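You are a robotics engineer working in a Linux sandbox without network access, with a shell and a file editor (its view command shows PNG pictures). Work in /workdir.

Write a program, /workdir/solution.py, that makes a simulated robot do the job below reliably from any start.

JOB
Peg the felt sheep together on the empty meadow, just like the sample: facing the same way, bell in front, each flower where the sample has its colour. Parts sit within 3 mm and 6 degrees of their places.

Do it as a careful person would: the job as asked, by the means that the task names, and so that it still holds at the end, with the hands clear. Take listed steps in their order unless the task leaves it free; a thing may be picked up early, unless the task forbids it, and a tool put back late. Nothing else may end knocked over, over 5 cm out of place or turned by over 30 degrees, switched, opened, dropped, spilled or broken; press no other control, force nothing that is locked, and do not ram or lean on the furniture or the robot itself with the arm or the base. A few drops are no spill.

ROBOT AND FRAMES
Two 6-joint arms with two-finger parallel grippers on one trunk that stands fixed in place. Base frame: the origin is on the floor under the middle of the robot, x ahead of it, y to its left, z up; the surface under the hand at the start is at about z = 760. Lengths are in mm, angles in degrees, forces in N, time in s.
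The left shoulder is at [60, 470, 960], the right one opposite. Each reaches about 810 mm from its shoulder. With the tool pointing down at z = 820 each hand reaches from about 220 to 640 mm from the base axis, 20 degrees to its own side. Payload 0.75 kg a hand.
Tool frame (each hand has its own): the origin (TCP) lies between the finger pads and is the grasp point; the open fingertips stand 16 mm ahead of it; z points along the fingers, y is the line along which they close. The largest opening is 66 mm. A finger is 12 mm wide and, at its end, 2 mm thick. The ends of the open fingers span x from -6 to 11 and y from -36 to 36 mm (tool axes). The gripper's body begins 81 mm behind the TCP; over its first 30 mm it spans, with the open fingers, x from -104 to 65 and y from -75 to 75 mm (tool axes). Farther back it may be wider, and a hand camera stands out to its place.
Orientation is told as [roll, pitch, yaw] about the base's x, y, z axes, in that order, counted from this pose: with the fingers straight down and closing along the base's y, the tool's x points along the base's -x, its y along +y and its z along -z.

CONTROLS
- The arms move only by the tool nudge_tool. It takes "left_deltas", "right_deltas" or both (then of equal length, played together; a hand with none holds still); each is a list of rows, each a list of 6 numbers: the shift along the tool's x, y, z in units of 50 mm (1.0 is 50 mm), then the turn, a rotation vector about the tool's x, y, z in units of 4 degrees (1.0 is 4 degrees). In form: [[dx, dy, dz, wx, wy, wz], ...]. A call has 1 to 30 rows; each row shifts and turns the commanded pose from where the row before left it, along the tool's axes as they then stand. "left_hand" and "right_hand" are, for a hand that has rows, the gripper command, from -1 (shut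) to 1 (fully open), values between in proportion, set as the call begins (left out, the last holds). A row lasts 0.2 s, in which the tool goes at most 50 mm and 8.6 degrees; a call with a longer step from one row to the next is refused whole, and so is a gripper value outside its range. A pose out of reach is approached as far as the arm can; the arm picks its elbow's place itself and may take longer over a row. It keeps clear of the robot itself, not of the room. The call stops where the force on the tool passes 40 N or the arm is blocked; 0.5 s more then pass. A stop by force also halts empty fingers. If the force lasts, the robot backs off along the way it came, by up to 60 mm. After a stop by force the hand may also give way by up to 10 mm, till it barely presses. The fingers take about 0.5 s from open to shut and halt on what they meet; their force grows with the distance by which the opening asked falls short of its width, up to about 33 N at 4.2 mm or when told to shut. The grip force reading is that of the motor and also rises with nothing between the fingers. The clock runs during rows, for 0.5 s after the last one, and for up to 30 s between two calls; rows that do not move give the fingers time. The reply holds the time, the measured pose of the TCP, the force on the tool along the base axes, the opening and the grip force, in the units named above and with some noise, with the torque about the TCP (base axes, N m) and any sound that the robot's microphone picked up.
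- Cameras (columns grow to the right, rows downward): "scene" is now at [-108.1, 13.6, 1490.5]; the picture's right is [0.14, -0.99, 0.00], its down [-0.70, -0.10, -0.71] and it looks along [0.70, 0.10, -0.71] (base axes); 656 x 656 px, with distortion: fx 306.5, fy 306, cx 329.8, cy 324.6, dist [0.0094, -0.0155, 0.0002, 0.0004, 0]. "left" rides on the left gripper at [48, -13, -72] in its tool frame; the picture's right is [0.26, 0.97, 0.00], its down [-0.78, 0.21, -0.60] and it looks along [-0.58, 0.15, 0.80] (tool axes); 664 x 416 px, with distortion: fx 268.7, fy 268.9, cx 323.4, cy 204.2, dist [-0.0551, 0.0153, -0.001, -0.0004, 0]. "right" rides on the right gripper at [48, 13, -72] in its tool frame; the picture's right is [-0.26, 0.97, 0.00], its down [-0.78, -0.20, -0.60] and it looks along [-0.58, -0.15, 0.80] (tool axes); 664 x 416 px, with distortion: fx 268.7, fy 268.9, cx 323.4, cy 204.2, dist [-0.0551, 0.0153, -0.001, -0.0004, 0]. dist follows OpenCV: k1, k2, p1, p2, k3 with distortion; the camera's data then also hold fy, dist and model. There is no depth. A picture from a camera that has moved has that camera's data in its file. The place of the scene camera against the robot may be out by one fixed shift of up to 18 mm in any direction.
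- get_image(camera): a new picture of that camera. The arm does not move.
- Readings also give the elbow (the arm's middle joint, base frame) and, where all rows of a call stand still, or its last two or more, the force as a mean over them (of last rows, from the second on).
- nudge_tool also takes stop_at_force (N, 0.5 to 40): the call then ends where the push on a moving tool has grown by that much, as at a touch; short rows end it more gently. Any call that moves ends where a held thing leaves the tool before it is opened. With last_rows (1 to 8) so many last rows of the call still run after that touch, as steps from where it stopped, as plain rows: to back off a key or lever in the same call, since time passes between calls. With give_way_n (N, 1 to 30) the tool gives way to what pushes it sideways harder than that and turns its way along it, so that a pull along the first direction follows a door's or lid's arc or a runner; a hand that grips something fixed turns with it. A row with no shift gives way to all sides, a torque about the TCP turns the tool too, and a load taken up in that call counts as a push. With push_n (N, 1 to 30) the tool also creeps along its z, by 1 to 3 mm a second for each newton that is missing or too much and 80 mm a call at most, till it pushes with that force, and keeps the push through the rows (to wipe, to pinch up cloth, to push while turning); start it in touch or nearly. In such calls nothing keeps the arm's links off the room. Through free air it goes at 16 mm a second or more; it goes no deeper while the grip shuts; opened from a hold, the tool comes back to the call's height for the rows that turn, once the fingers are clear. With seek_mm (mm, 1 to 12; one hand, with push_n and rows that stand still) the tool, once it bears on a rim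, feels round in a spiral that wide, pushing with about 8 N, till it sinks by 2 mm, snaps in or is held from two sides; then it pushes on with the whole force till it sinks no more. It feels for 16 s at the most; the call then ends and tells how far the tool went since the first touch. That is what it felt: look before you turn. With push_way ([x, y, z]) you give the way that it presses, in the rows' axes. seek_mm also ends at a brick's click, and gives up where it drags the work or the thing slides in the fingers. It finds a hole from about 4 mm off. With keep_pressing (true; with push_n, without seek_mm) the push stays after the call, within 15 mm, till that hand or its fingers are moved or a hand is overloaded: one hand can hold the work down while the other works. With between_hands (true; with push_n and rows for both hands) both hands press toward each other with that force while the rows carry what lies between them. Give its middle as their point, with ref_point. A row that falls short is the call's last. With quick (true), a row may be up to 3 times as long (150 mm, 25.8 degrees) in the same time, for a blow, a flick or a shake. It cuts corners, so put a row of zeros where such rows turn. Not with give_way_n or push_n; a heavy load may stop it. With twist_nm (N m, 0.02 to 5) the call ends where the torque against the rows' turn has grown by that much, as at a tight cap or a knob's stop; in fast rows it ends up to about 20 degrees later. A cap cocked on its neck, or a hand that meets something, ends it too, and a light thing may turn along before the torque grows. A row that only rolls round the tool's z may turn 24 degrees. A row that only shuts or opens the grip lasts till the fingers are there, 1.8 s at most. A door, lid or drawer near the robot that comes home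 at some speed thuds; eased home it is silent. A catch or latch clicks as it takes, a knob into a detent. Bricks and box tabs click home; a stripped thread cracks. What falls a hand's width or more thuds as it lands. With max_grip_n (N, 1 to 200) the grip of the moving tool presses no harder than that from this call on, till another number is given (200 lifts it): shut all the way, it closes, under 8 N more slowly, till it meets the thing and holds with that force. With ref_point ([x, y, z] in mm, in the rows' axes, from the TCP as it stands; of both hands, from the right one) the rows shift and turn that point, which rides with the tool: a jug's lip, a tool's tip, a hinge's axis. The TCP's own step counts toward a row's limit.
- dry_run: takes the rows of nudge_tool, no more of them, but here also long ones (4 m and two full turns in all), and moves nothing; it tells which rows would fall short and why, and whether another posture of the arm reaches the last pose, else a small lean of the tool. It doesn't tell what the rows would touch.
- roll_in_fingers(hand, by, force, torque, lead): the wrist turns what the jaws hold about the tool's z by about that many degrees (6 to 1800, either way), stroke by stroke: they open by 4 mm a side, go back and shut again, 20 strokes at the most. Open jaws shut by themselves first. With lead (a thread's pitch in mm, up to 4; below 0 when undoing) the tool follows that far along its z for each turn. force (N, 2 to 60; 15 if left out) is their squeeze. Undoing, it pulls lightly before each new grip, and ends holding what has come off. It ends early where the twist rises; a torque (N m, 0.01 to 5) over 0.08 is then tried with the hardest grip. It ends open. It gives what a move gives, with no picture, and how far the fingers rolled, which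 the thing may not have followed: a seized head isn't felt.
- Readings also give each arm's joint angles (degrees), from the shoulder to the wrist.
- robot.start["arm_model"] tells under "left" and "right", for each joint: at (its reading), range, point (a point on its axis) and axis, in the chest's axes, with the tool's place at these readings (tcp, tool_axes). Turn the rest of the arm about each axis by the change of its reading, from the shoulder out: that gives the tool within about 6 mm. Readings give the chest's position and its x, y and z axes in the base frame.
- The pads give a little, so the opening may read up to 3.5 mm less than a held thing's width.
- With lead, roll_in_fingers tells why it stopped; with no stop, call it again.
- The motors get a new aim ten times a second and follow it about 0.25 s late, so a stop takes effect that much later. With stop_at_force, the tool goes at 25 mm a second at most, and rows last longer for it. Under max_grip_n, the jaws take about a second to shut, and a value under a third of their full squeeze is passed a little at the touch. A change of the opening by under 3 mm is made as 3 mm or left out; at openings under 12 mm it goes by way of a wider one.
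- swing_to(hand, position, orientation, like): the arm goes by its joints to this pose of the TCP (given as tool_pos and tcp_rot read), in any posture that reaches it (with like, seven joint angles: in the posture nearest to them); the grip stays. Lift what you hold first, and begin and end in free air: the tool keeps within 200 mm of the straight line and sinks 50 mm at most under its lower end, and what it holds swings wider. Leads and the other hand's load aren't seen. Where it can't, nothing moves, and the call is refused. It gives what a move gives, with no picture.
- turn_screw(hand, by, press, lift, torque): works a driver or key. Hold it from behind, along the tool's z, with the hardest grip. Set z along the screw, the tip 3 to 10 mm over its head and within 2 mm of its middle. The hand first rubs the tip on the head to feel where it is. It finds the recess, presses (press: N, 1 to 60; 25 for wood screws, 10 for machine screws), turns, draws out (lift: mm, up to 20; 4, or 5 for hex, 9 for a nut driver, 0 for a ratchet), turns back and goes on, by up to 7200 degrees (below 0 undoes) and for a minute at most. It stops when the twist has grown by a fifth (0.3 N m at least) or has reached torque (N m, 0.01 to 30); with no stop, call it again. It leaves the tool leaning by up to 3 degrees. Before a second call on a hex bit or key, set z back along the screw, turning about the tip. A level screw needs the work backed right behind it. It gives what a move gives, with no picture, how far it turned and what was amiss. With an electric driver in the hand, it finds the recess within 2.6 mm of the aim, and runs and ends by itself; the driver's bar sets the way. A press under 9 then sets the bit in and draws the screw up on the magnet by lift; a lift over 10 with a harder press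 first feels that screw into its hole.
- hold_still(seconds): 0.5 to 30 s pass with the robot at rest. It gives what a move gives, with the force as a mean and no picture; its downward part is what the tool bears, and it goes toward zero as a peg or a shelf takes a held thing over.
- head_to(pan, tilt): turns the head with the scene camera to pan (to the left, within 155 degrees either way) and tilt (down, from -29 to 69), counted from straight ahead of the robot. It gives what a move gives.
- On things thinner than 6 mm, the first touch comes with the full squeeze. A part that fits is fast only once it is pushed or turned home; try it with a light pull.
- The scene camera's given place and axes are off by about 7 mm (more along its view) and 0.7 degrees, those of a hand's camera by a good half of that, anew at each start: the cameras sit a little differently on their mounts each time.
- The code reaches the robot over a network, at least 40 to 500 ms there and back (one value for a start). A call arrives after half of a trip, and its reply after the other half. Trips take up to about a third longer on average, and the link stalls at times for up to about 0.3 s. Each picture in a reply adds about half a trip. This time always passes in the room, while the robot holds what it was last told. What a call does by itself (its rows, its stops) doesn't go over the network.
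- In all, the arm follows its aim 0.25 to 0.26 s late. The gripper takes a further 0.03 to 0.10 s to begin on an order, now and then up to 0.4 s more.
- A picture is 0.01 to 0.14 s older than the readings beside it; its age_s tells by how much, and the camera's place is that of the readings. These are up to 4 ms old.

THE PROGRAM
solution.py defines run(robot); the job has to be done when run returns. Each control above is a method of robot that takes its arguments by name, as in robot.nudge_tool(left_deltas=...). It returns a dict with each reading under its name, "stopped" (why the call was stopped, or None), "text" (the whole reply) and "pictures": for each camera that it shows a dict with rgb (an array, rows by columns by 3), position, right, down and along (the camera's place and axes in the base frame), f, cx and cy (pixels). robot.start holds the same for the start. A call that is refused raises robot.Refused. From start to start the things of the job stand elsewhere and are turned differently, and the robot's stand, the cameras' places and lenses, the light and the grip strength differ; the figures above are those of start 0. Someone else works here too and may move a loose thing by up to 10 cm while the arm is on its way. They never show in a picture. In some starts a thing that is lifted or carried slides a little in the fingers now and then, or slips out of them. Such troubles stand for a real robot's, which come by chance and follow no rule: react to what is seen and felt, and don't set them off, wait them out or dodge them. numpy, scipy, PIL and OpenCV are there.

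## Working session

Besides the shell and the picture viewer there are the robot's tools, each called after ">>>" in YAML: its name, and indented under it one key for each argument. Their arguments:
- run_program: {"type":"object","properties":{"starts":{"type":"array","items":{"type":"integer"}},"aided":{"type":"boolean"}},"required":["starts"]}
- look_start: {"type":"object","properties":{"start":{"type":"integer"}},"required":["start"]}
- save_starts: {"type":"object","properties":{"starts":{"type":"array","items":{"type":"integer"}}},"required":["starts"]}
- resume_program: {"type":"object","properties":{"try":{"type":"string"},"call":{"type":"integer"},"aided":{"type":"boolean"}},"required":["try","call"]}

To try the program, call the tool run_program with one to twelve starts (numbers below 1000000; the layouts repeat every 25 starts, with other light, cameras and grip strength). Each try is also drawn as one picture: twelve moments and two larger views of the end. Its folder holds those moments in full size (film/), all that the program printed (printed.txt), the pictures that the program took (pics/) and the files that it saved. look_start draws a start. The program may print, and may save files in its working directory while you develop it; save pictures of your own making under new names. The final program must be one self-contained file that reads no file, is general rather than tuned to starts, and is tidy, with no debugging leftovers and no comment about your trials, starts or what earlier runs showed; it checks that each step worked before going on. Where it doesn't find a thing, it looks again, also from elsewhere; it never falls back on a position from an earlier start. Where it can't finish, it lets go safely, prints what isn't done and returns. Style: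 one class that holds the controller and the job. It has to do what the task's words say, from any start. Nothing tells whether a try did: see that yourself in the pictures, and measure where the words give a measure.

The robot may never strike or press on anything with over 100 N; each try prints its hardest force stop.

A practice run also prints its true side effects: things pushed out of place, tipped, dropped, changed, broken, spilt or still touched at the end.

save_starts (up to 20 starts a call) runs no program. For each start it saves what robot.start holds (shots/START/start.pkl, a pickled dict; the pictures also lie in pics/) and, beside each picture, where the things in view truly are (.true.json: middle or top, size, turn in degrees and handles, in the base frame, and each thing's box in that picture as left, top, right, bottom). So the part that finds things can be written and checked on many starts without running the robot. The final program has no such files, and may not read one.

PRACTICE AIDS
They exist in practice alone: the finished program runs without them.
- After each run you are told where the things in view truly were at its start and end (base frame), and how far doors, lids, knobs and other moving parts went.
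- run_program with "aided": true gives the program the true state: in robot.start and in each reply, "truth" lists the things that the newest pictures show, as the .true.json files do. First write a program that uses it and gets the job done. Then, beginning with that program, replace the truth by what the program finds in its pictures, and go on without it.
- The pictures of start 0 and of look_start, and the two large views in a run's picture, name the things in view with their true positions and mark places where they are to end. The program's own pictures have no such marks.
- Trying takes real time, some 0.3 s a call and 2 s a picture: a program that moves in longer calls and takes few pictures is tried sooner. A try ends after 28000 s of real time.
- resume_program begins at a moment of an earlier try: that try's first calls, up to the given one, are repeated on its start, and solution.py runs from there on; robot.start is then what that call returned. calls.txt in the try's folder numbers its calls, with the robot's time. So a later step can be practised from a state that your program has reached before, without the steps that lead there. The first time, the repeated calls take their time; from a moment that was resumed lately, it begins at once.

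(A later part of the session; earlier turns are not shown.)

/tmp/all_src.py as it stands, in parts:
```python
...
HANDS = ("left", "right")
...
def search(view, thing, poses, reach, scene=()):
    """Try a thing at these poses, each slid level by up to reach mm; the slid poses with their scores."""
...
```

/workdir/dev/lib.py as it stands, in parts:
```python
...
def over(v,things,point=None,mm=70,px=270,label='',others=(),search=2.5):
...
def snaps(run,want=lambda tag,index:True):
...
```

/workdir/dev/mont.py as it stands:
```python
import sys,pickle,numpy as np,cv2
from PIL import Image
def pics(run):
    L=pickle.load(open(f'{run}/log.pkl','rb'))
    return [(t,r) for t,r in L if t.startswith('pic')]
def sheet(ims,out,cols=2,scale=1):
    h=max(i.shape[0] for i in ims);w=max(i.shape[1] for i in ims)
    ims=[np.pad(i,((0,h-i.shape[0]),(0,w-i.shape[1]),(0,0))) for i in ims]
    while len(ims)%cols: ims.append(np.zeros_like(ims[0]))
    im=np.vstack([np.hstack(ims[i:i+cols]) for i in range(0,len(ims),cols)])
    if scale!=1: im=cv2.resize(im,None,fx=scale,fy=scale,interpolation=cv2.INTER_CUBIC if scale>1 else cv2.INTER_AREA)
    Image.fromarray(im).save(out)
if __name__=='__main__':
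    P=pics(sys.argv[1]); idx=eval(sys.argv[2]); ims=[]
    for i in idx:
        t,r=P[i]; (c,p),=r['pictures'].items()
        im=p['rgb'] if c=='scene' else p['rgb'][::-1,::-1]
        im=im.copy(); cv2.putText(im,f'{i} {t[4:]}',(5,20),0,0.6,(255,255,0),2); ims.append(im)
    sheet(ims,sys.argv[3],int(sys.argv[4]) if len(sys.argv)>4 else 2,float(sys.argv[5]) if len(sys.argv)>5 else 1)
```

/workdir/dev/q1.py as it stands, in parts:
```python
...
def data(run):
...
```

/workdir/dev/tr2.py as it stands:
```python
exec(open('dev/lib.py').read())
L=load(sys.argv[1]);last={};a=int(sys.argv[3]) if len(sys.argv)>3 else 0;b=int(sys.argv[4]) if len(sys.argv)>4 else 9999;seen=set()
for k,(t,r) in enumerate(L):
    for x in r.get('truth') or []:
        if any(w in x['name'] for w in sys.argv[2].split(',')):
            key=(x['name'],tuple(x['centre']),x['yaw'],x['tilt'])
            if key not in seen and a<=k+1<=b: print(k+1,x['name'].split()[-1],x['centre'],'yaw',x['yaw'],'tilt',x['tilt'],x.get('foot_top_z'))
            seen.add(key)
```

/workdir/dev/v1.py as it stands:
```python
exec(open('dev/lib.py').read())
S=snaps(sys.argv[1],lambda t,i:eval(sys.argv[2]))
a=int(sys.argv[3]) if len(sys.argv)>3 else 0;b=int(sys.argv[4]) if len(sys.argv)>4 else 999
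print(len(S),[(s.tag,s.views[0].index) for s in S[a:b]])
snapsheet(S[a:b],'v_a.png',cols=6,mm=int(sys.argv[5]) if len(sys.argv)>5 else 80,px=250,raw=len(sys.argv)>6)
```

```bash
cd /workdir && cat > dev/q3.py <<'EOF'
__name__='x';exec(open('dev/q1.py').read())
import re
rows=[];R=[]
for run in [f.split('/')[-1] for f in sorted(glob.glob('runs/01[789]_*'))]:
    try: b,D=data(run)
    except Exception as e: print(run,e);continue
    for h in HANDS:
        for x in D[h]:
            if x.n>=5 and np.ptp(x.seq[1:,2])<0.01 and np.ptp(x.seq[1:,1])>0.01: rows.append((x.q[2],x.q[2]-x.q0[2],x.q[0]-x.q0[0],x.seq[1,2]-x.seq[0,2]))
    Q={x.k:x for h in HANDS for x in D[h]}
    last=None
    for l in open(f'runs/{run}/notes.txt'):
        if 'RUB' in l: last=l
        elif last and 'meas' in l:
            c=int(re.search(r' c(\d+)',l)[1]);rel=np.array(l.split('rel')[1].strip(' []\n').split(),float)
            if c-2 in Q: R.append((run,c,last.split()[1],Q[c-2].q[2],int(last.split('calls')[1].split()[0]),np.array(last.split('[')[1].split(']')[0].split(),float),rel[:3]))
            last=None
rows=np.array(rows)
for a in range(20,140,15):
    m=(rows[:,0]>=a)&(rows[:,0]<a+15)
    if m.any(): print(a,m.sum(),'elbow slip sd %.2f mean %.2f'%(rows[m,1].std(),rows[m,1].mean()),'base %.2f'%rows[m,2].std(),'aimstep %.2f'%rows[m,3].std())
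for a in range(20,140,15):
    m=[r for r in R if a<=r[3]<a+15]
    if m: print(a,len(m),'ok',sum(r[6][2]<-2.2 for r in m),'calls',np.bincount([r[4] for r in m if r[6][2]<-2.2]))
for r in R:
    if r[6][2]>-2.2: print(*r[:3],round(r[3]),*r[4:])
EOF
python3 dev/q3.py
```

```text
018_start0 [Errno 2] No such file or directory: '/workdir/runs/018_start0/log.pkl'
018_start5 [Errno 2] No such file or directory: '/workdir/runs/018_start5/log.pkl'
20 51 elbow slip sd 0.61 mean -0.09 base 0.05 aimstep 0.44
35 440 elbow slip sd 0.36 mean -0.06 base 0.03 aimstep 0.21
50 278 elbow slip sd 0.22 mean -0.04 base 0.03 aimstep 0.13
65 64 elbow slip sd 0.12 mean -0.00 base 0.03 aimstep 0.08
80 45 elbow slip sd 0.13 mean -0.02 base 0.04 aimstep 0.06
95 21 elbow slip sd 0.03 mean -0.01 base 0.02 aimstep 0.03
110 4 elbow slip sd 0.13 mean -0.08 base 0.03 aimstep 0.05
20 11 ok 9 calls [0 8 0 1]
35 47 ok 34 calls [ 0 31  2  1]
50 15 ok 10 calls [0 8 0 2]
65 9 ok 8 calls [0 7 1]
80 6 ok 5 calls [0 4 1]
019_start0 60 pink 63 3 [ 1.5  2.3 -0.6] [5.  1.6 0.2]
019_start0 71 pink 53 3 [0.6 2.3 0.1] [3.5 2.8 0.5]
019_start0 82 pink 51 3 [2.5 3.1 0.4] [1.2 2.6 0.6]
019_start0 162 blue 39 3 [ 1.6  1.4 -1.6] [ 0.2 -2.5  0.2]
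019_start0 635 ear 56 1 [ 0.5 -0.4 -2.5] [-0.1 -0.8 -2.1]
019_start0 644 ear 60 1 [ 1.1 -0.  -1.4] [-0.4 -0.7 -1.8]
019_start11 61 leg 32 3 [-0.3 -2.2  2.4] [1.9 0.8 3. ]
019_start11 285 leg 46 3 [ 2.1 -2.7  1.3] [3.1 0.9 1. ]
019_start11 298 leg 45 3 [ 1.6 -2.7  1.5] [0.9 0.9 1. ]
019_start2 166 leg 39 3 [3.8 1.  0.1] [-2.3  1.8  0.3]
019_start2 177 leg 41 3 [3.4 0.9 0.2] [-3.7  1.7  0.6]
019_start2 188 leg 43 3 [3.6 4.3 0.6] [-3.1 -1.1  0.4]
019_start2 375 body 37 3 [ 1.8  1.  -0.8] [ 2.7 -0.2 -2. ]
019_start2 388 body 20 3 [1.9 0.9 1.6] [-0.1  0.5  1.1]
019_start4 57 yellow 45 1 [-0.4  0.3 -1. ] [-0.7 -1.3 -1.2]
019_start4 102 pink 41 3 [ 2.  -1.3 -0.6] [-0.3  5.4  0.1]
019_start4 113 pink 26 3 [ 1.4 -2.8 -1.9] [-0.4 -2.2 -0.4]
019_start4 125 pink 46 3 [ 3.1 -1.9 -0.7] [-0.6  4.1 -0.4]
019_start4 136 pink 47 3 [ 2.6 -1.3 -1.8] [-0.5  7.5 -0.5]
019_start5 159 yellow 46 3 [ 2.1  2.1 -0.5] [-1.5  1.6  1.4]
019_start5 604 leg 78 3 [ 0.9  1.3 -0.7] [ 0.3 -0.1 -1.8]
019_start6 314 orange 47 3 [ 0.8  0.8 -1.4] [-3.1 -0.8 -0.2]
```

```bash
cd /workdir && sed -n '/c386. SEAT/,$p' runs/019_start11/notes.txt | cut -c1-230 | head -40;  python3 dev/tr2.py 019_start11 "body" 405 445 | cut -c1-250 | head -40; sed -n '/c343. SEAT/,/c411. SEAT/p' runs/019_start2/notes.txt | cut -c1-230 | head -40; python3 dev/tr2.py 019_start2 "body" 355 400 | cut -c1-250 | head -40
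```

```text
[t824 c386] SEAT body 8 try 1
[t824 c386]  pick body right lean 0/2 w 55.0 cost 3.9 rest [ 521. -211.  762.]
  spot r 0.72 m 0.99 n 187 [-0.7  2.2  2.   1.4  0.3 -1.6]
  spot r 0.67 m 0.92 n 245 [-0.1  0.2 -0.2 -0.2  0.4 -0.1]
   edge [0.2 0.2 1.5] dz -2.0 F [-1.0, -0.2, 0.0]
   edge [0.4 0.5 1. ] dz 0.0 F [2.8, 1.4, -0.5]
[t847 c396]   grip 54.7 17.7 F [1.3, 0.3, 0.6] q [ 30.  47.  70.  -2.  63. 130.]
  hold [-0.2  0.  -0.2  0.3 -0.2 -0.1] 54.7
  onward 3.9 (array([410., -85., 761.]), False)
   edge [ 2.6 -0.   5.8] dz -4.0 F [0.4, -1.5, 4.0]
[t870 c407] SEAT body 8 try 2
[t870 c407]  pick body left lean 40/40 w 55.0 cost 1.4  [412. -85. 763.]
  spot r 0.59 m 0.86 n 162 [-1.9 -3.9 -1.1  0.8 -0.1 -1.2]
  spot r 0.60 m 0.79 n 208 [ 2.4 -0.3 -1.7  1.5  1.   5.7]
   edge [-0.4 -0.2 -0.1] dz -2.0 F [-0.4, 0.5, 0.4]
[t894 c417]   grip 54.7 17.2 F [0.6, -0.2, -0.2] q [ 52.  58.  55.  31.  38. -50.]
  hold [ 1.5 -0.1 -3.   0.8 -2.7  0.6] 54.7
  onward 2.2 None
  view 1.3
[t916 c426]   meas m 0.46 n 285 seat [ 0.3 -0.2  1.1 -0.5 -0.4 -0.4] hand [ 2.1  1.7  1.8  0.6 11.  -5.4] rel [-6.4 -3.1  4.3 -4.4 11.9  3.5]
[t925 c431]   meas m 0.46 n 280 seat [-1.4 -0.4 -0.4  0.6  0.9  0.7] hand [ 1.1  0.6 -0.1 -0.8  1.1 -1.3] rel [-1.8  5.6  2.3  0.1  0.2  1.1]
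   edge [-1.6 -0.1  0.4] dz 0.0 F [0.8, -1.4, 0.8]
   RUB body (2.5, 4.0) calls 3 [ 0.9  0.3 -3.1] F [0.9, -0.8, 1.9] sag [ 0.1 -1.3 -1.1 -0.9 -0.   1.1]
[t935 c438]   meas m 0.45 n 263 seat [ 0.5 -0.1 -0.1 -0.3 -0.1 -0.2] hand [ 0.7  0.7 -0.8 -1.5  7.8 -1.6] rel [-4.3  1.  -2.6 -2.9  7.9  4.7]
   edge [ 2.4 -1.   9.9] dz -7.8 F [-2.3, 1.1, 3.2]
[t945 c445]   meas m 0.18 n 291 seat [-1.   1.8  0.8 -0.1 -0.5  0.4] rel [-0.4 -0.9 -3.5 -1.8  7.5  2. ]
  DONE body [4.4 8. ] m 0.18
TROUBLE the body part does not sit well
the body part does not sit well; looking again
[t945 c445] LETGO {'left': (65.7, False), 'right': (65.7, False)}
[t1013 c467] STOCK .#######....... [('tuft', 0.49), ('tuft', 0.48), ('leg', 0.34)] missing []
[t1013 c467] SEAT leg 0 try 2
TROUBLE no leg part is in reach
no leg part is in reach; looking again
[t1013 c467] LETGO {'left': (65.7, False), 'right': (65.7, False)}
[t1090 c489] STOCK ..##..##....... [('body', 0.5), ('tuft', 0.48), ('tuft', 0.48), ('leg', 0.45)] missing []
QUIT
END 1089.7 1423.8108487129211
416 body [415.0, -88.0, 796.0] yaw -90.0 tilt 0 [760.0, 832.0]
417 body [418.0, -88.0, 796.0] yaw -87.0 tilt 0 [760.0, 832.0]
418 body [418.0, -88.0, 806.0] yaw -87.0 tilt 1 [770.0, 843.0]
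419 body [419.0, -87.0, 820.0] yaw -87.0 tilt 0 [783.0, 856.0]
421 body [623.0, 27.0, 886.0] yaw -52.0 tilt 2 [848.0, 923.0]
422 body [617.0, 22.0, 863.0] yaw -52.0 tilt 1 [827.0, 900.0]
423 body [618.0, 22.0, 865.0] yaw -52.0 tilt 1 [828.0, 902.0]
427 body [619.0, 21.0, 865.0] yaw -56.0 tilt 14 [818.0, 912.0]
428 body [618.0, 20.0, 865.0] yaw -57.0 tilt 14 [818.0, 912.0]
429 body [620.0, 27.0, 864.0] yaw -56.0 tilt 13 [817.0, 911.0]
432 body [617.0, 23.0, 864.0] yaw -55.0 tilt 13 [818.0, 910.0]
433 body [620.0, 23.0, 864.0] yaw -53.0 tilt 13 [818.0, 909.0]
434 body [621.0, 22.0, 863.0] yaw -53.0 tilt 10 [820.0, 906.0]
435 body [620.0, 21.0, 861.0] yaw -54.0 tilt 6 [820.0, 901.0]
436 body [621.0, 22.0, 860.0] yaw -53.0 tilt 5 [820.0, 900.0]
439 body [626.0, 19.0, 861.0] yaw -51.0 tilt 5 [820.0, 901.0]
440 body [626.0, 18.0, 858.0] yaw -51.0 tilt 1 [822.0, 894.0]
[t736 c343] SEAT body 8 try 1
[t736 c343]  pick body right lean 20/18 w 55.0 cost 0.9  [ 539. -243.  763.]
  spot r 0.65 m 0.89 n 186 [ 1.8 -0.6  1.5 -1.5  1.5 -1.3]
  spot r 0.63 m 0.83 n 192 [ 0.5 -0.1 -0.7 -0.7 -0.1 -0.2]
   edge [ 0.1 -0.5 -4. ] dz -2.0 F [5.1, 1.8, -1.2]
   edge [ 0.3 -0.4 -0.4] dz 0.0 F [0.8, -0.2, -0.7]
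[t764 c355]   grip 54.7 18.0 F [0.9, 0.4, 0.3] q [  23.   68.   28.    7.   99. -148.]
  hold [ 0.6  0.4  2.1  1.5 -0.4 -0.1] 54.7
  onward 0.3 None
  view 1.3
[t783 c364]   meas m 0.59 n 293 seat [ 0.   0.1  0.8 -0.1  0.4  0.2] hand [-3.6 -0.6  2.3 -1.2 -0.7 -0.3] rel [-1.   1.8  2.9 -1.   0.6  0.5]
[t788 c368]   meas m 0.55 n 293 seat [-0.7 -0.4 -0.2 -0.2  0.3  0.2] hand [-0.7 -0.4  0.2  0.6 -1.2 -0.3] rel [-0.2  0.9  6.7  0.6  1.2 -0.1]
   edge [0.7 0.5 3.9] dz 0.0 F [2.8, 1.2, 0.2]
   RUB body (2.5, 4.0) calls 3 [ 1.8  1.  -0.8] F [2.0, 0.9, 3.5] sag [ 0.  -2.2  0.6 -0.3 -0.5  0.4]
[t799 c375]   meas m 0.67 n 299 seat [ 1.2  0.7 -0.6  0.2  0.2 -0.1] hand [ 4.3  0.2  0.4 -0.3 -1.   1. ] rel [ 2.7 -0.2 -2.   0.1  2.4 -1. ]
[t808 c381]   meas m 0.65 n 298 seat [-0.2 -0.4  0.6 -0.3 -0.2 -0.4] hand [ 0.2  0.1 -0.2 -0.   0.2  0.1] rel [-2.2 -0.2  2.3 -0.3  0.4  0.3]
   edge [-0.9 -0.5  4.4] dz 0.0 F [-4.6, -3.3, 0.4]
   RUB body (2.5, 4.0) calls 3 [1.9 0.9 1.6] F [-3.1, -2.4, 1.2] sag [ 0.  -2.2  1.  -0.3 -1.   0.4]
[t819 c388]   meas m 0.66 n 299 seat [ 1.1  0.9  0.4 -0.  -0.1 -0.1] hand [-0.4  0.1 -0.  -0.2  1.9 -0.2] rel [-0.1  0.5  1.1 -0.5 -1.8  0.6]
TROUBLE the right arm cannot reach
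the right arm cannot reach; looking again
[t819 c388] LETGO {'left': (66.0, False), 'right': (54.7, True)}
TROUBLE the right arm cannot reach
TROUBLE the right arm cannot reach
the right arm cannot reach; looking again
[t822 c389] LETGO {'left': (66.0, False), 'right': (60.7, False)}
TROUBLE the right arm cannot reach
the right arm cannot reach; looking again
[t824 c390] LETGO {'left': (66.0, False), 'right': (65.7, False)}
[t892 c411] STOCK #########...... [('ear', 0.41)] missing []
[t892 c411] SEAT tuft 9 try 1
355 body [544.0, -239.0, 799.0] yaw -6.0 tilt 1 [763.0, 836.0]
356 body [546.0, -238.0, 819.0] yaw -6.0 tilt 1 [782.0, 856.0]
357 body [548.0, -238.0, 840.0] yaw -6.0 tilt 2 [803.0, 878.0]
358 body [546.0, -238.0, 841.0] yaw -6.0 tilt 2 [803.0, 879.0]
359 body [582.0, -62.0, 871.0] yaw -136.0 tilt 4 [831.0, 910.0]
360 body [584.0, -61.0, 869.0] yaw -136.0 tilt 4 [829.0, 908.0]
361 body [586.0, -64.0, 857.0] yaw -136.0 tilt 3 [818.0, 896.0]
365 body [582.0, -61.0, 860.0] yaw -137.0 tilt 4 [821.0, 899.0]
366 body [583.0, -64.0, 861.0] yaw -137.0 tilt 4 [821.0, 900.0]
367 body [584.0, -63.0, 861.0] yaw -137.0 tilt 4 [822.0, 900.0]
369 body [583.0, -63.0, 860.0] yaw -137.0 tilt 4 [821.0, 899.0]
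370 body [583.0, -64.0, 858.0] yaw -137.0 tilt 1 [821.0, 895.0]
371 body [583.0, -65.0, 857.0] yaw -137.0 tilt 2 [819.0, 895.0]
372 body [584.0, -63.0, 855.0] yaw -137.0 tilt 5 [815.0, 895.0]
373 body [582.0, -64.0, 855.0] yaw -137.0 tilt 5 [815.0, 895.0]
376 body [582.0, -65.0, 857.0] yaw -137.0 tilt 5 [817.0, 897.0]
377 body [582.0, -64.0, 854.0] yaw -136.0 tilt 2 [816.0, 892.0]
378 body [585.0, -62.0, 867.0] yaw -136.0 tilt 3 [828.0, 906.0]
379 body [585.0, -61.0, 859.0] yaw -136.0 tilt 3 [821.0, 898.0]
382 body [584.0, -63.0, 864.0] yaw -136.0 tilt 3 [825.0, 902.0]
383 body [587.0, -61.0, 859.0] yaw -136.0 tilt 3 [820.0, 898.0]
384 body [586.0, -64.0, 862.0] yaw -136.0 tilt 3 [824.0, 900.0]
385 body [586.0, -62.0, 859.0] yaw -136.0 tilt 3 [821.0, 898.0]
386 body [586.0, -62.0, 858.0] yaw -136.0 tilt 1 [822.0, 895.0]
387 body [585.0, -62.0, 858.0] yaw -136.0 tilt 1 [822.0, 895.0]
389 body [583.0, -63.0, 846.0] yaw -137.0 tilt 0 [810.0, 882.0]
```

```bash
cd /workdir && python3 dev/v1.py 019_start11 "'body' in t and ('meas' in t or 'left' in t or 'hold' in t)" 0 12 130
```

```text
6 [('hold body', 126), ('hold body', 130), ('meas body', 131), ('meas body', 133), ('meas body', 135), ('left body', 137)]
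```

View /workdir/v_a.png

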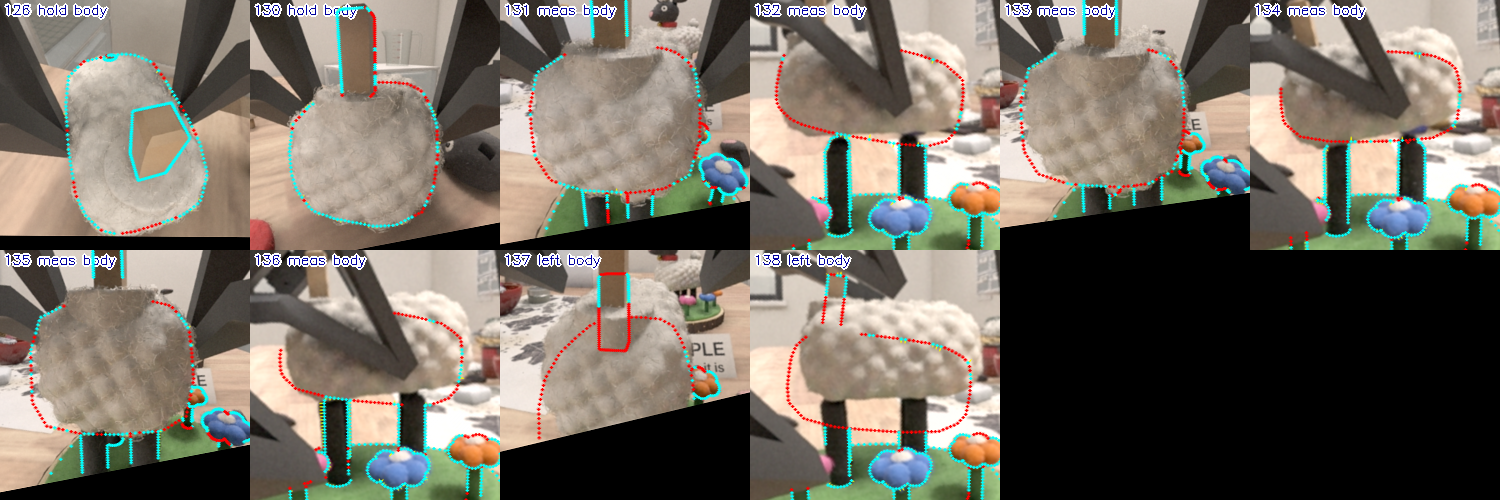

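```bash
cd /workdir && cat > dev/b1.py <<'EOF'
exec(open('dev/lib.py').read())
ims=[]
for run in [f.split('/')[-1] for f in sorted(glob.glob('runs/01[79]_*'))]:
    try: S=snaps(run,lambda t,i:t in('meas body','left body'))
    except Exception as e: print(run,e);continue
    print(run,len(S))
    for s in S[:1]+S[-1:]: ims+=[over(v,s.things,s.point,130,250,f'{run[-7:]} {v.index} {s.tag}',s.others) for v in s.views]
sheet(ims,'v_a.png',4)
EOF
python3 dev/b1.py
```

```text
017_start0 0
017_start11 0
017_start2 0
017_start4 0
017_start5 0
017_start6 0
019_start0 4
019_start11 4
019_start2 5
019_start4 0
019_start5 0
019_start6 4
```

View /workdir/v_a.png

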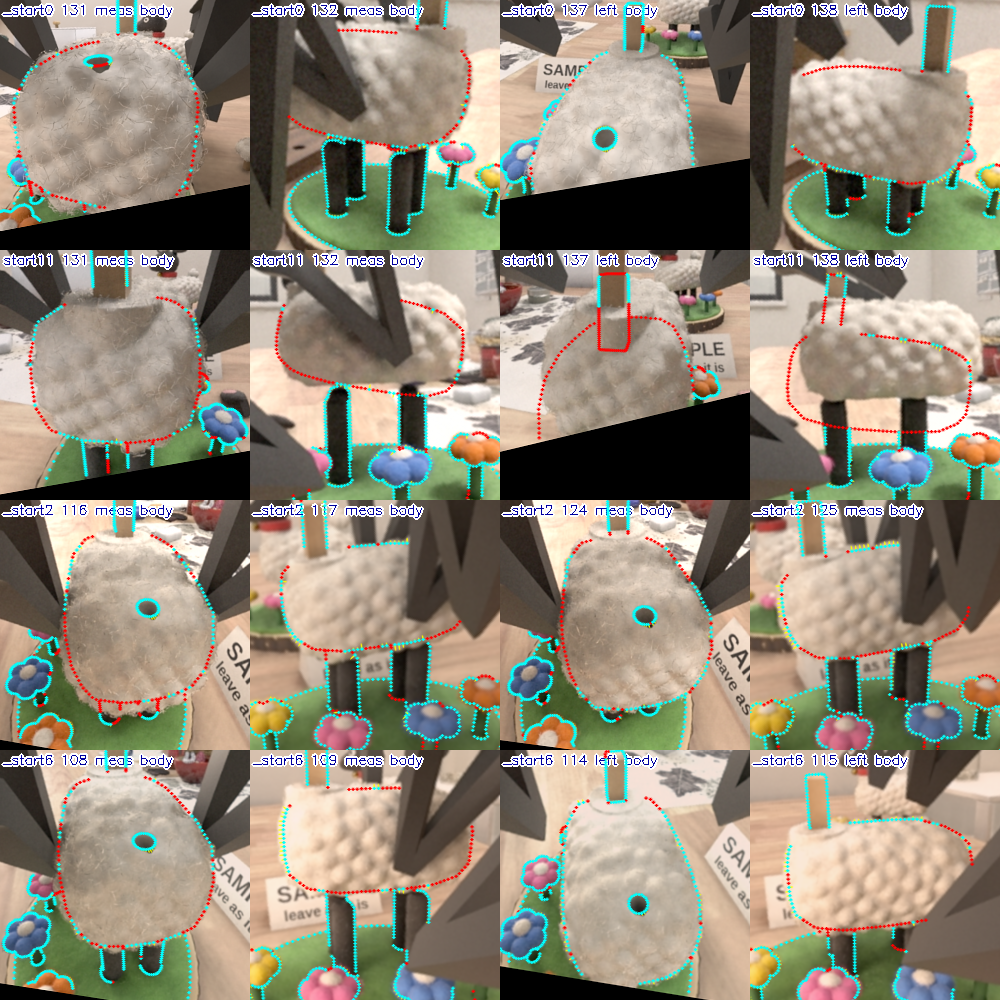

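```bash
cd /workdir && sed -n '/c132. SEAT/,/c461. SEAT/p' runs/019_start5/notes.txt | grep -v "spot\|edge" | cut -c1-200 | head -75; cat dev/dry.py; cat dev/res.py
```

```text
[t300 c132] SEAT yellow 3 try 1
[t300 c132]  pick yellow right lean 5/4 w 22.0 cost 0.0  [ 255. -157.  765.]
[t318 c140]   grip 18.0 4.7 F [0.4, -0.6, -0.1] q [ 62.  18. 118.  -9.  37.  36.]
  hold [ 0.1  0.9  1.2  1.  -0.6 -0.4] 16.2
  onward 0.0 None
  view 1.1
[t338 c149]   meas m 0.94 n 103 seat [-0.7 -0.2  1.3 -0.2  0.2 -0.1] hand [ 0.1  0.3  0.7  0.4  0.4 -1.5] rel [  1.4   0.2   3.7  -0.7  -0.3 121.5]
[t340 c152]   meas m 0.89 n 105 seat [ 0.2 -0.  -0.   0.  -0.1  0.1] hand [-0.   0.   0.3 -0.1  0.6 -0.9] rel [  0.7  -1.    2.2  -0.6   0.5 120.9]
   RUB yellow (2.5, 4.0) calls 3 [ 2.1  2.1 -0.5] F [-0.2, 0.4, 1.4] sag [ 0.1 -1.2 -0.8  0.1 -0.2  0.5]
[t349 c159]   meas m 0.90 n 102 seat [-0.   0.2 -0.1 -0.   0.1 -0.1] hand [-0.4 -0.2 -1.7 -0.1  1.2 -0.2] rel [ -1.5   1.6   1.4  -1.1   0.8 121.2]
[t353 c163]   meas m 0.92 n 99 seat [ 0.1  0.2  0.2  0.2 -0.1  0.1] hand [ 0.1  0.2 -0.4  1.  -1.3 -0.4] rel [ -1.1   0.4   4.4   0.9  -1.8 120.4]
   RUB yellow (2.5, 4.0) calls 1 [ 1.3  1.2 -4.4] F [1.6, 3.6, 0.5] sag [ 0.  -1.  -1.1  0.  -0.   0.5]
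[t358 c168]   meas m 0.90 n 87 seat [ 1.1  0.5 -0.8 -0.8  0.3 -0.8] hand [-0.  -0.1  0.1 -0.   1.2  0. ] rel [ -0.2  -0.5  -3.7   0.4  -1.1 121.1]
[t369 c175]   meas m 0.92 n 118 seat [ 2.   0.3  0.1  0.1  0.2 -1.1] rel [  1.1   0.7   1.5   0.5  -3.5 119.8]
  DONE yellow [1.7 2.9] m 0.92
[t369 c175] SEAT leg 4 try 1
[t369 c175]  pick leg right lean 0/1 w 11.0 cost 0.0  [300. -37. 765.]
[t402 c185]   grip 9.9 21.8 F [0.6, 0.5, 0.1] q [62. 39. 78. -0. 60. 56.]
  hold [-0.   0.   0.  -1.9 -0.6 -0.1] 9.6
  onward 0.0 None
TROUBLE the right arm has no free way
the right arm has no free way; looking again
[t406 c188] LETGO {'left': (66.0, False), 'right': (9.6, True)}
  hold [-0.1 -0.1 -0.   2.7 -2.5 -0.1] 9.6
  onward 3.5 (array([300., -37., 764.]), True)
  view 1.6
[t427 c196]   meas m 0.75 n 51 seat [ 1.4  3.5  0.6 -0.6  0.   0.6] hand [-0.8  0.3  2.6 -2.2  0.4  0. ] rel [ 3.9 -0.6  6.2  2.2  0.9 -0.6]
[t429 c199]   meas m 0.88 n 48 seat [ 0.7  0.2  1.3 -0.3 -0.2  0.2] hand [-0.4  0.2  0.5 -1.7  1.5  0.1] rel [-0.3  0.5  0.8  1.4  1.6 -0.4]
   RUB leg (2.5, 4.0) calls 2 [ 0.4 -0.1 -3.2] F [-0.1, -2.0, -1.1] sag [ 0.  -1.  -0.9  0.2 -0.1  0.3]
[t436 c205]   meas m 1.00 n 36 seat [-1.5 -2.1 -0.4  0.1  0.5 -0.1] hand [-0.  -0.1  0.   0.6 -0.8 -0.1] rel [-1.   1.7 -2.8  1.3  0.6 -0.1]
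[t445 c212]   meas m 0.80 n 80 seat [-1.9 -0.3  0.1  0.2 -0.1 -0.2] rel [-0.5  1.4 -1.9  2.6  1.8  0.1]
  DONE leg [2.1 3.1] m 0.80
[t508 c234] STOCK ####........... [('leg', 0.48), ('tuft', 0.46), ('leg', 0.5)] missing []
[t508 c234] SEAT leg 4 try 2
[t508 c234]  pick leg right lean 0/1 w 11.0 cost 0.0  [258.   1. 766.]
[t530 c243]   grip 9.6 21.4 F [-0.1, 0.3, 0.2] q [68. 42. 72. -2. 64. 25.]
  hold [-0.1  0.  -0.  -0.6 -3.1 -0. ] 9.6
  onward 0.0 None
  view 1.4
[t559 c253]   meas m 0.91 n 51 seat [-0.4 -0.4  2.1 -1.3  0.9 -0.7] hand [-0.9  0.1  2.2 -0.9  1.2 -0.8] rel [ -0.7   0.9   2.4   0.6   3.2 -43.4]
[t562 c256]   meas m 0.86 n 54 seat [-0.3 -0.2 -0.3 -0.1 -0.2  0.1] hand [-0.1  0.2  1.3 -2.1 -0.1 -0.6] rel [ -0.    2.5   3.4   1.9   0.9 -44.1]
   RUB leg (2.5, 4.0) calls 3 [ 1.3  1.  -3. ] F [2.2, 0.6, -0.2] sag [ 0.  -1.3 -0.5  0.2 -0.1  0.4]
[t570 c263]   meas m 0.93 n 44 seat [-1.8  0.   0.3 -0.1  0.3 -0.5] hand [ 0.1 -0.2 -0.7  3.2 -0.8 -0.6] rel [ -0.7   0.1  -2.5  -1.   -1.1 -43.4]
[t581 c270]   meas m 0.94 n 77 seat [ 1.1  0.  -0.5  0.6 -0.3  0.9] rel [ -0.1   0.6  -0.3   1.1   2.3 -43.2]
  DONE leg [1.  2.5] m 0.94
[t581 c270] SEAT leg 5 try 1
[t581 c270]  pick leg right lean 0/1 w 11.0 cost 0.0  [257. -36. 767.]
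[t616 c282]   grip 9.6 22.2 F [-0.5, -1.8, -0.8] q [67. 36. 83. -1. 59. 21.]
  hold [ 0.   0.   0.  -1.3 -0.1  0.1] 9.6
  onward 0.0 None
  view 0.9
[t640 c292]   meas m 1.00 n 58 seat [ 0.6 -0.   2.5 -1.2  0.2  0. ] hand [-1.4 -0.1  1.8  0.7 -1.8 -0.1] rel [  -1.4   -3.3    5.1   -3.2   -0.9 -134.9]
[t642 c295]   meas m 0.95 n 58 seat [-0.1  0.2 -0.2  0.  -0.1  0. ] hand [-0.1  0.1  0.5 -0.7 -0.1 -0.1] rel [  -0.1   -1.2    4.     0.5   -0.8 -134.9]
   RUB leg (2.5, 4.0) calls 1 [ 0.3 -1.  -3.7] F [-0.2, 0.3, 0.3] sag [-0.1 -1.3 -0.3  0.3 -0.2  0.3]
[t647 c300]   meas m 1.00 n 44 seat [ 0.4  0.4 -0.3 -0.   0.1  0.2] hand [-0.1  0.1 -0.  -1.3 -0.1 -0.1] rel [   2.6   -0.2   -3.4    2.5   -1.5 -134.9]
[t658 c307]   meas m 0.98 n 88 seat [1.6 1.9 0.2 0.3 0.2 0.8] rel [   1.3   -0.    -0.1    0.6    0.8 -135.9]
  DONE leg [1.3 0.8] m 0.98
[t658 c307] SEAT leg 6 try 1
[t658 c307]  pick leg right lean 0/1 w 11.0 cost 0.0  [299.   1. 765.]
[t678 c316]   grip 9.6 21.8 F [1.2, 2.6, 0.6] q [65. 46. 65. -3. 67. 14.]
  hold [-0.1 -0.  -0.   0.5 -2.1  0.1] 9.6
  onward 0.0 None
  view 1.0
[t713 c328]   meas m 0.87 n 46 seat [-0.3  0.   1.1 -0.7 -0.2  0.1] hand [ 0.3  0.   0.1 -0.4 -0.3 -0.2] rel [   1.3    0.5    7.7   -0.6   -0.3 -134.8]
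[t716 c331]   meas m 0.95 n 32 seat [-0.  -0.   0.  -0.2 -0.1 -0.2] hand [-0.1  0.  -0.1  0.1  0.1 -0. ] rel [  -1.4    0.1    4.    -0.3    0.5 -134.8]
   RUB leg (2.5, 4.0) calls 1 [ 1.1 -0.6 -5.6] F [1.8, 2.5, -0.7] sag [-0.2 -1.3 -0.3  0.3 -0.5  0.2]
[t721 c336]   meas m 1.00 n 27 seat [ 0.8 -0.2  0.2 -0.1 -0.2 -0.3] hand [ 0.4  0.1 -0.  -1.  -1.2 -0.2] rel [   1.2   -0.3   -5.8    0.6   -2.  -134.3]
[t731 c343]   meas m 0.90 n 72 seat [ 1.   1.4 -0.1 -0.2  0.9  0. ] rel [   0.6    0.5    2.5   -0.2   -0.1 -135.2]
  DONE leg [2.7 0.2] m 0.90
[t731 c343] SEAT leg 7 try 1
[t731 c343]  pick leg right lean 0/2 w 11.0 cost 0.0  [297. -37. 764.]
[t755 c354]   grip 9.6 21.8 F [-0.5, -0.1, 1.6] q [62. 37. 81.  0. 58. 87.]
  hold [ 0.   0.   0.1 -1.6  2.7 -0.1] 9.6
  onward 0.0 None
TROUBLE the right arm has no free way
import sys,pickle,json,os,numpy as np
os.makedirs('/tmp/dry',exist_ok=True);os.chdir('/tmp/dry')
exec(compile(open('/workdir/solution.py').read(),'/workdir/solution.py','exec'))
def kind_of(n): return n.split()[0] if 'flower' in n else 'meadow' if 'meadow' in n else n.split()[-1]
class Dry:
    Refused=RuntimeError
    def __init__(s,n):
        s.start=pickle.load(open(f'/workdir/shots/{n}/start.pkl','rb')); s.start['truth']=json.load(open(f'/workdir/shots/{n}/pics/000_scene.true.json'))['things']
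        s.r=dict(s.start,stopped=None); s.p={h:read_pose(s.start,h) for h in HANDS}; s.n=0;s.k=0;s.rows=0;s.width=20
        s.arm={h:arm_geometry(s.start,h) for h in HANDS};s.q={h:inverse(s.arm[h],s.p[h]) for h in HANDS}
    def nudge_tool(s,**kw):
        s.n+=1;s.r['t']+=.5
        for h in HANDS:
            for row in kw.get(h+'_deltas',[]):
                d=np.array(row)*[50,50,50,4,4,4]; assert norm(d[:3])<=50 and norm(d[3:])<=8.6; s.p[h]=s.p[h]@twist(d);s.rows+=1;s.r['t']+=.2
                c=inverse(s.arm[h],s.p[h])-JOINT_SAG;assert np.isfinite(c).all();s.q[h]=np.clip(s.q[h],c-JOINT_FRICTION,c+JOINT_FRICTION)
            P=forward(s.arm[h],s.q[h])[2];s.r[h+'_joint angles']=np.insert(s.q[h],2,0)
            if h+'_hand' in kw: s.r[h+'_gripper_width']=33*(1+kw[h+'_hand']) or s.width
            s.r[h+'_tool_pos']=P[:3,3]; s.r[h+'_tcp_rot']=Rotation.from_matrix((P@turn('y',180))[:3,:3]).as_euler('xyz',degrees=True)
        return dict(s.r)
    def head_to(s,**k): return dict(s.r)
    def get_image(s,camera): s.k+=1; p=dict(s.start['pictures'][camera]);p['rgb']=p['rgb']*0+128; return {'pictures':{camera:p}}
d=Dry(int(sys.argv[1]))
def begin(b):
    for h in HANDS: b.park(h)
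    for t in d.start['truth']:
        kind=kind_of(t['name']);P=shift(t['centre'][0],t['centre'][1],760 if kind=='ear' else t['foot_top_z'][0])@turn('z',t['yaw'])
        if kind=='ear': P=P@turn('z',-6.6)@shift(0,-15.5,0.6)@turn('x',-28.4)@turn('y',-12.6)
        if kind=='meadow': b.ground.part=place(MEADOW,P);continue
        th=place(SHAPES[kind],P,floor=776 if kind in RACKED else -np.inf);th.kind=kind;b.loose.append(th)
    b.find_rack();b.stages=sheep_seats(b.ground,COLOURS,0);b.seats=sum(b.stages,[]);b.table=[t.pose[:2,3] for t in b.things]
SheepBuilder.begin=begin;SheepBuilder.take_stock=lambda b,v:None
LIKELY=-1
_fit=fit
def fit(views,things,others=(),searches=(2,),rig=None):
    _fit(views,things,others,searches[-1:],rig)
    for t in things: t.match=1
def rp(b,views,kind,poses,*a,**k): t=place(SHAPES[kind],b.lastrest.pose);t.kind=kind;t.rating=1;return t
SheepBuilder.recognise_part=rp
hook('put_down',before=lambda b,h,r:setattr(b,'lastrest',r))
hook('pick',before=lambda b,w:setattr(d,'width',w.width))
def search(view,thing,poses,reach,scene=()): return [Record(pose=p,score=0) for p in poses]
def rate(*a): return .5
run(d); _print('calls',d.n,'rows',d.rows,'pics',d.k)
def restore(robot,run,call):
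    b=loads(dict(pickle.load(open(f'/workdir/runs/{run}/states.pkl','rb')))[call]);b.robot=R=Logged(robot);R.last={'t':0};b.note(R.nudge_tool(left_deltas=[[0.]*6]));return b
def true(b,word,near=None):
    T=[t for t in b.robot.truth or [] if word in t['name']]
    if near is not None: T=sorted(T,key=lambda t:norm(t['centre']-near))[:1]
    return [(t['centre'],t['yaw'],t['tilt']) for t in T]
def extra(r): return [l for l in r['text'].split('\n') if not l.startswith(('left_','right_','chest','head','t:'))]
```

```bash
cd /workdir && sed -n '/c401. SEAT/,/c447. SEAT/p;/c558. SEAT/,$p' runs/019_start6/notes.txt | cut -c1-200 | head -75; python3 dev/tr2.py 019_start6 "ear" 560 700 | cut -c1-250 | awk 'NR%2==0' | head -50; ls runs/019_start6/film | head -20
```

```text
[t886 c401] SEAT collar 10 try 1
[t886 c401]  pick collar right lean 0/1 w 30.0 cost 5.6 rest [ 503. -110.  761.]
  spot r 0.92 m 1.00 n 117 [ 0.3  0.9  2.9 -0.7 -0.1 -0.2]
  spot r 0.93 m 1.00 n 143 [ 0.1  0.2  0.2 -0.1  0.1  0.6]
   edge [-0.4 -0.   0.1] dz -2.0 F [-3.0, -2.4, 1.0]
[t914 c411]   grip 28.5 9.3 F [4.2, 3.7, 1.9] q [42. 60. 45. -5. 74.  5.]
  hold [ 0.7  0.3 -0.3 -2.  -0.4 -0.4] 28.5
  onward inf None
TROUBLE the collar part has nowhere to go
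the collar part has nowhere to go; looking again
[t919 c414] LETGO {'left': (65.4, False), 'right': (28.5, True)}
  hold [-0.  -0.1  0.3  1.4  1.1  0.2] 28.5
  onward 5.6 (array([445., -50., 760.]), False)
   edge [0.4 0.3 5.8] dz -4.0 F [0.0, -0.9, 4.2]
[t1015 c447] STOCK ##########..... [('ear', 0.47), ('tuft', 0.48)] missing []
[t1015 c447] SEAT collar 10 try 2
[t1248 c558] SEAT ear 13 try 1
[t1248 c558]  pick ear left lean 60/31 w 15.6 cost 9.0 rest [620. 120. 760.]
  spot r 0.63 m 0.87 n 99 [-1.1  1.7  4.9 -2.   0.2 -2. ]
  spot r 0.54 m 0.85 n 90 [-0.6  0.3  0.2  0.3 -0.4  0.4]
   edge [ 1.1 -0.4  1.7] dz -2.0 F [2.1, -2.0, -0.3]
   edge [0.2 0.3 0.8] dz 0.0 F [0.6, 0.6, -1.3]
[t1272 c569]   grip 14.3 7.4 F [0.9, -0.9, 0.9] q [ 28.  62.  47.  20.  46. -20.]
  hold [-0.  0. -0. -0.  0. -0.] 14.3
  onward 8.0 (array([452., -36., 763.]), False)
   edge [ 0.7 -1.   3.4] dz -4.0 F [1.0, 0.2, 5.1]
[t1307 c583] SEAT ear 13 try 2
[t1307 c583]  pick ear right lean 15/18 w 15.6 cost 7.8 rest [451. -38. 763.]
  spot r 0.61 m 0.82 n 87 [-0.  -0.3  0.7  0.7 -0.9  0. ]
  spot r 0.58 m 0.76 n 108 [ 0.5  0.1  0.8  0.2 -0.1 -0.3]
   edge [0.9 0.1 2.6] dz -2.0 F [0.7, -0.1, -0.4]
   edge [0.6 0.4 1.8] dz 0.0 F [-1.4, -0.5, -0.2]
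   edge [0.9 0.8 1.2] dz 0.0 F [-0.3, 0.2, 0.4]
[t1349 c596]   grip 14.6 7.3 F [0.1, 0.8, 0.4] q [ 43.  49.  69.  17.  52. 142.]
  hold [-0.7  0.2 -0.8  7.1 -3.   2.3] 14.6
  onward 11.3 (array([400., -74., 763.]), False)
   edge [0.7 0.7 2.5] dz -4.0 F [0.8, -0.2, 1.3]
[t1371 c607] SEAT ear 13 try 3
[t1371 c607]  pick ear right lean 30/15 w 15.6 cost 7.7 rest [399. -73. 764.]
  spot r 0.68 m 0.96 n 100 [ 0.1 -0.2  1.7  1.3 -1.1  0.4]
  spot r 0.73 m 0.96 n 118 [ 0.9  0.4  0.2  0.4 -0.4  0.9]
   edge [0.3 1.  1.6] dz -2.0 F [-1.3, -1.4, -0.8]
   edge [-0.2  0.5  1.3] dz 0.0 F [-2.1, -1.6, -0.6]
[t1402 c617]   grip 14.9 7.3 F [-1.5, -1.1, -0.1] q [ 50.  56.  53.  -2.  81. -80.]
  hold [-0.5  0.3  0.3  0.5 -2.6  0.7] 14.9
  onward 7.6 (array([ 516., -205.,  763.]), False)
   edge [1.4 0.9 4.9] dz -4.0 F [2.4, 0.5, 5.9]
[t1436 c630] SEAT ear 13 try 4
[t1436 c630]  pick ear right lean 30/12 w 15.6 cost 7.7 rest [ 518. -205.  765.]
  spot r 0.58 m 0.77 n 84 [-0.6 -0.7  0.9 -0.8  1.3 -0.4]
  spot r 0.55 m 0.71 n 97 [ 0.   0.1  0.1 -0.2  0.4 -0. ]
   edge [ 0.9  0.3 -0.6] dz -2.0 F [1.3, 0.2, -0.5]
[t1464 c639]   grip 14.9 6.7 F [1.8, 1.1, 0.2] q [ 36.  44.  78.  -9.  49. -59.]
  hold [ 0.2  0.2  0.   0.8  0.3 -0.4] 14.9
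  onward 7.6 (array([ 520., -204.,  763.]), False)
   edge [1.  0.8 5. ] dz -4.0 F [2.0, -0.1, 5.8]
[t1487 c650] SEAT ear 13 try 5
[t1487 c650]  pick ear right lean 30/8 w 15.6 cost 7.7 rest [ 522. -202.  763.]
  spot r 0.74 m 0.96 n 96 [ 0.  -0.4  1.3 -1.3  3.6  1.8]
  spot r 0.77 m 0.97 n 118 [ 0.3  0.6  0.5 -0.1  1.   0.1]
   edge [-0.3  0.5 -2.1] dz -2.0 F [0.7, 1.8, -0.2]
   edge [-0.2  0.5 -1.8] dz 0.0 F [-0.1, 0.6, -0.5]
   edge [-0.2 -0.4 -1.5] dz 0.0 F [-0.6, 0.1, -1.7]
[t1516 c661]   grip 15.2 8.3 F [0.2, 0.4, 0.1] q [32. 48. 69. -0. 60. 96.]
  hold [ -1.   -0.6  -1.7 -12.   -3.7   4. ] 15.2
  onward 11.0 (array([383., -73., 763.]), False)
   edge [1.2 1.  4.3] dz -4.0 F [-2.2, -2.1, 1.0]
[t1545 c673] SEAT ear 13 try 6
[t1545 c673]  pick ear right lean 30/13 w 15.6 cost 7.7 rest [383. -71. 763.]
  spot r 0.69 m 0.91 n 94 [-0.7  0.1  0.7 -0.9  0.2  1.1]
  spot r 0.73 m 0.92 n 118 [ 0.5  0.5  0.1  0.1 -0.1  0.1]
   edge [-0.6 -0.9  0.2] dz -2.0 F [0.4, 0.3, -0.8]
[t1566 c681]   grip 14.9 7.9 F [1.3, 1.3, 0.3] q [ 48.  47.  73.   9.  65. -13.]
  hold [ 0.3 -0.1  0.3  0.1 -3.5  0.3] 14.9
  onward 7.6 (array([ 516., -205.,  763.]), False)
570 ear [632.0, 115.0, 780.0] yaw -128.0 tilt 32 [763.0, 797.0]
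573 ear [633.0, 115.0, 794.0] yaw -128.0 tilt 32 [777.0, 811.0]
576 ear [441.0, -46.0, 785.0] yaw 158.0 tilt 30 [768.0, 802.0]
578 ear [446.0, -49.0, 764.0] yaw 160.0 tilt 29 [747.0, 780.0]
580 ear [447.0, -49.0, 764.0] yaw 160.0 tilt 31 [746.0, 781.0]
597 ear [447.0, -51.0, 777.0] yaw 159.0 tilt 32 [760.0, 795.0]
600 ear [409.0, -84.0, 787.0] yaw -144.0 tilt 30 [770.0, 804.0]
602 ear [409.0, -82.0, 764.0] yaw -143.0 tilt 31 [746.0, 781.0]
618 ear [410.0, -81.0, 780.0] yaw -143.0 tilt 31 [763.0, 797.0]
621 ear [474.0, -123.0, 839.0] yaw 113.0 tilt 25 [824.0, 855.0]
623 ear [515.0, -186.0, 786.0] yaw 9.0 tilt 30 [769.0, 803.0]
625 ear [516.0, -186.0, 764.0] yaw 9.0 tilt 30 [747.0, 781.0]
640 ear [519.0, -185.0, 779.0] yaw 6.0 tilt 31 [762.0, 796.0]
643 ear [516.0, -186.0, 784.0] yaw 24.0 tilt 30 [767.0, 801.0]
645 ear [516.0, -185.0, 764.0] yaw 24.0 tilt 30 [747.0, 781.0]
647 ear [517.0, -185.0, 764.0] yaw 23.0 tilt 28 [748.0, 779.0]
662 ear [518.0, -185.0, 782.0] yaw 20.0 tilt 33 [765.0, 799.0]
665 ear [398.0, -77.0, 845.0] yaw 132.0 tilt 37 [827.0, 863.0]
667 ear [373.0, -84.0, 767.0] yaw 142.0 tilt 30 [750.0, 784.0]
669 ear [375.0, -81.0, 764.0] yaw 143.0 tilt 31 [746.0, 781.0]
682 ear [375.0, -80.0, 777.0] yaw 144.0 tilt 32 [760.0, 794.0]
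685 ear [500.0, -150.0, 840.0] yaw 40.0 tilt 24 [825.0, 855.0]
687 ear [513.0, -187.0, 764.0] yaw 10.0 tilt 30 [747.0, 781.0]
689 ear [518.0, -185.0, 764.0] yaw 9.0 tilt 28 [748.0, 779.0]
00_0s.png
01_31s.png
02_94s.png
03_169s.png
04_244s.png
05_354s.png
06_557s.png
07_763s.png
08_944s.png
09_1113s.png
10_1372s.png
11_1596s.png
```

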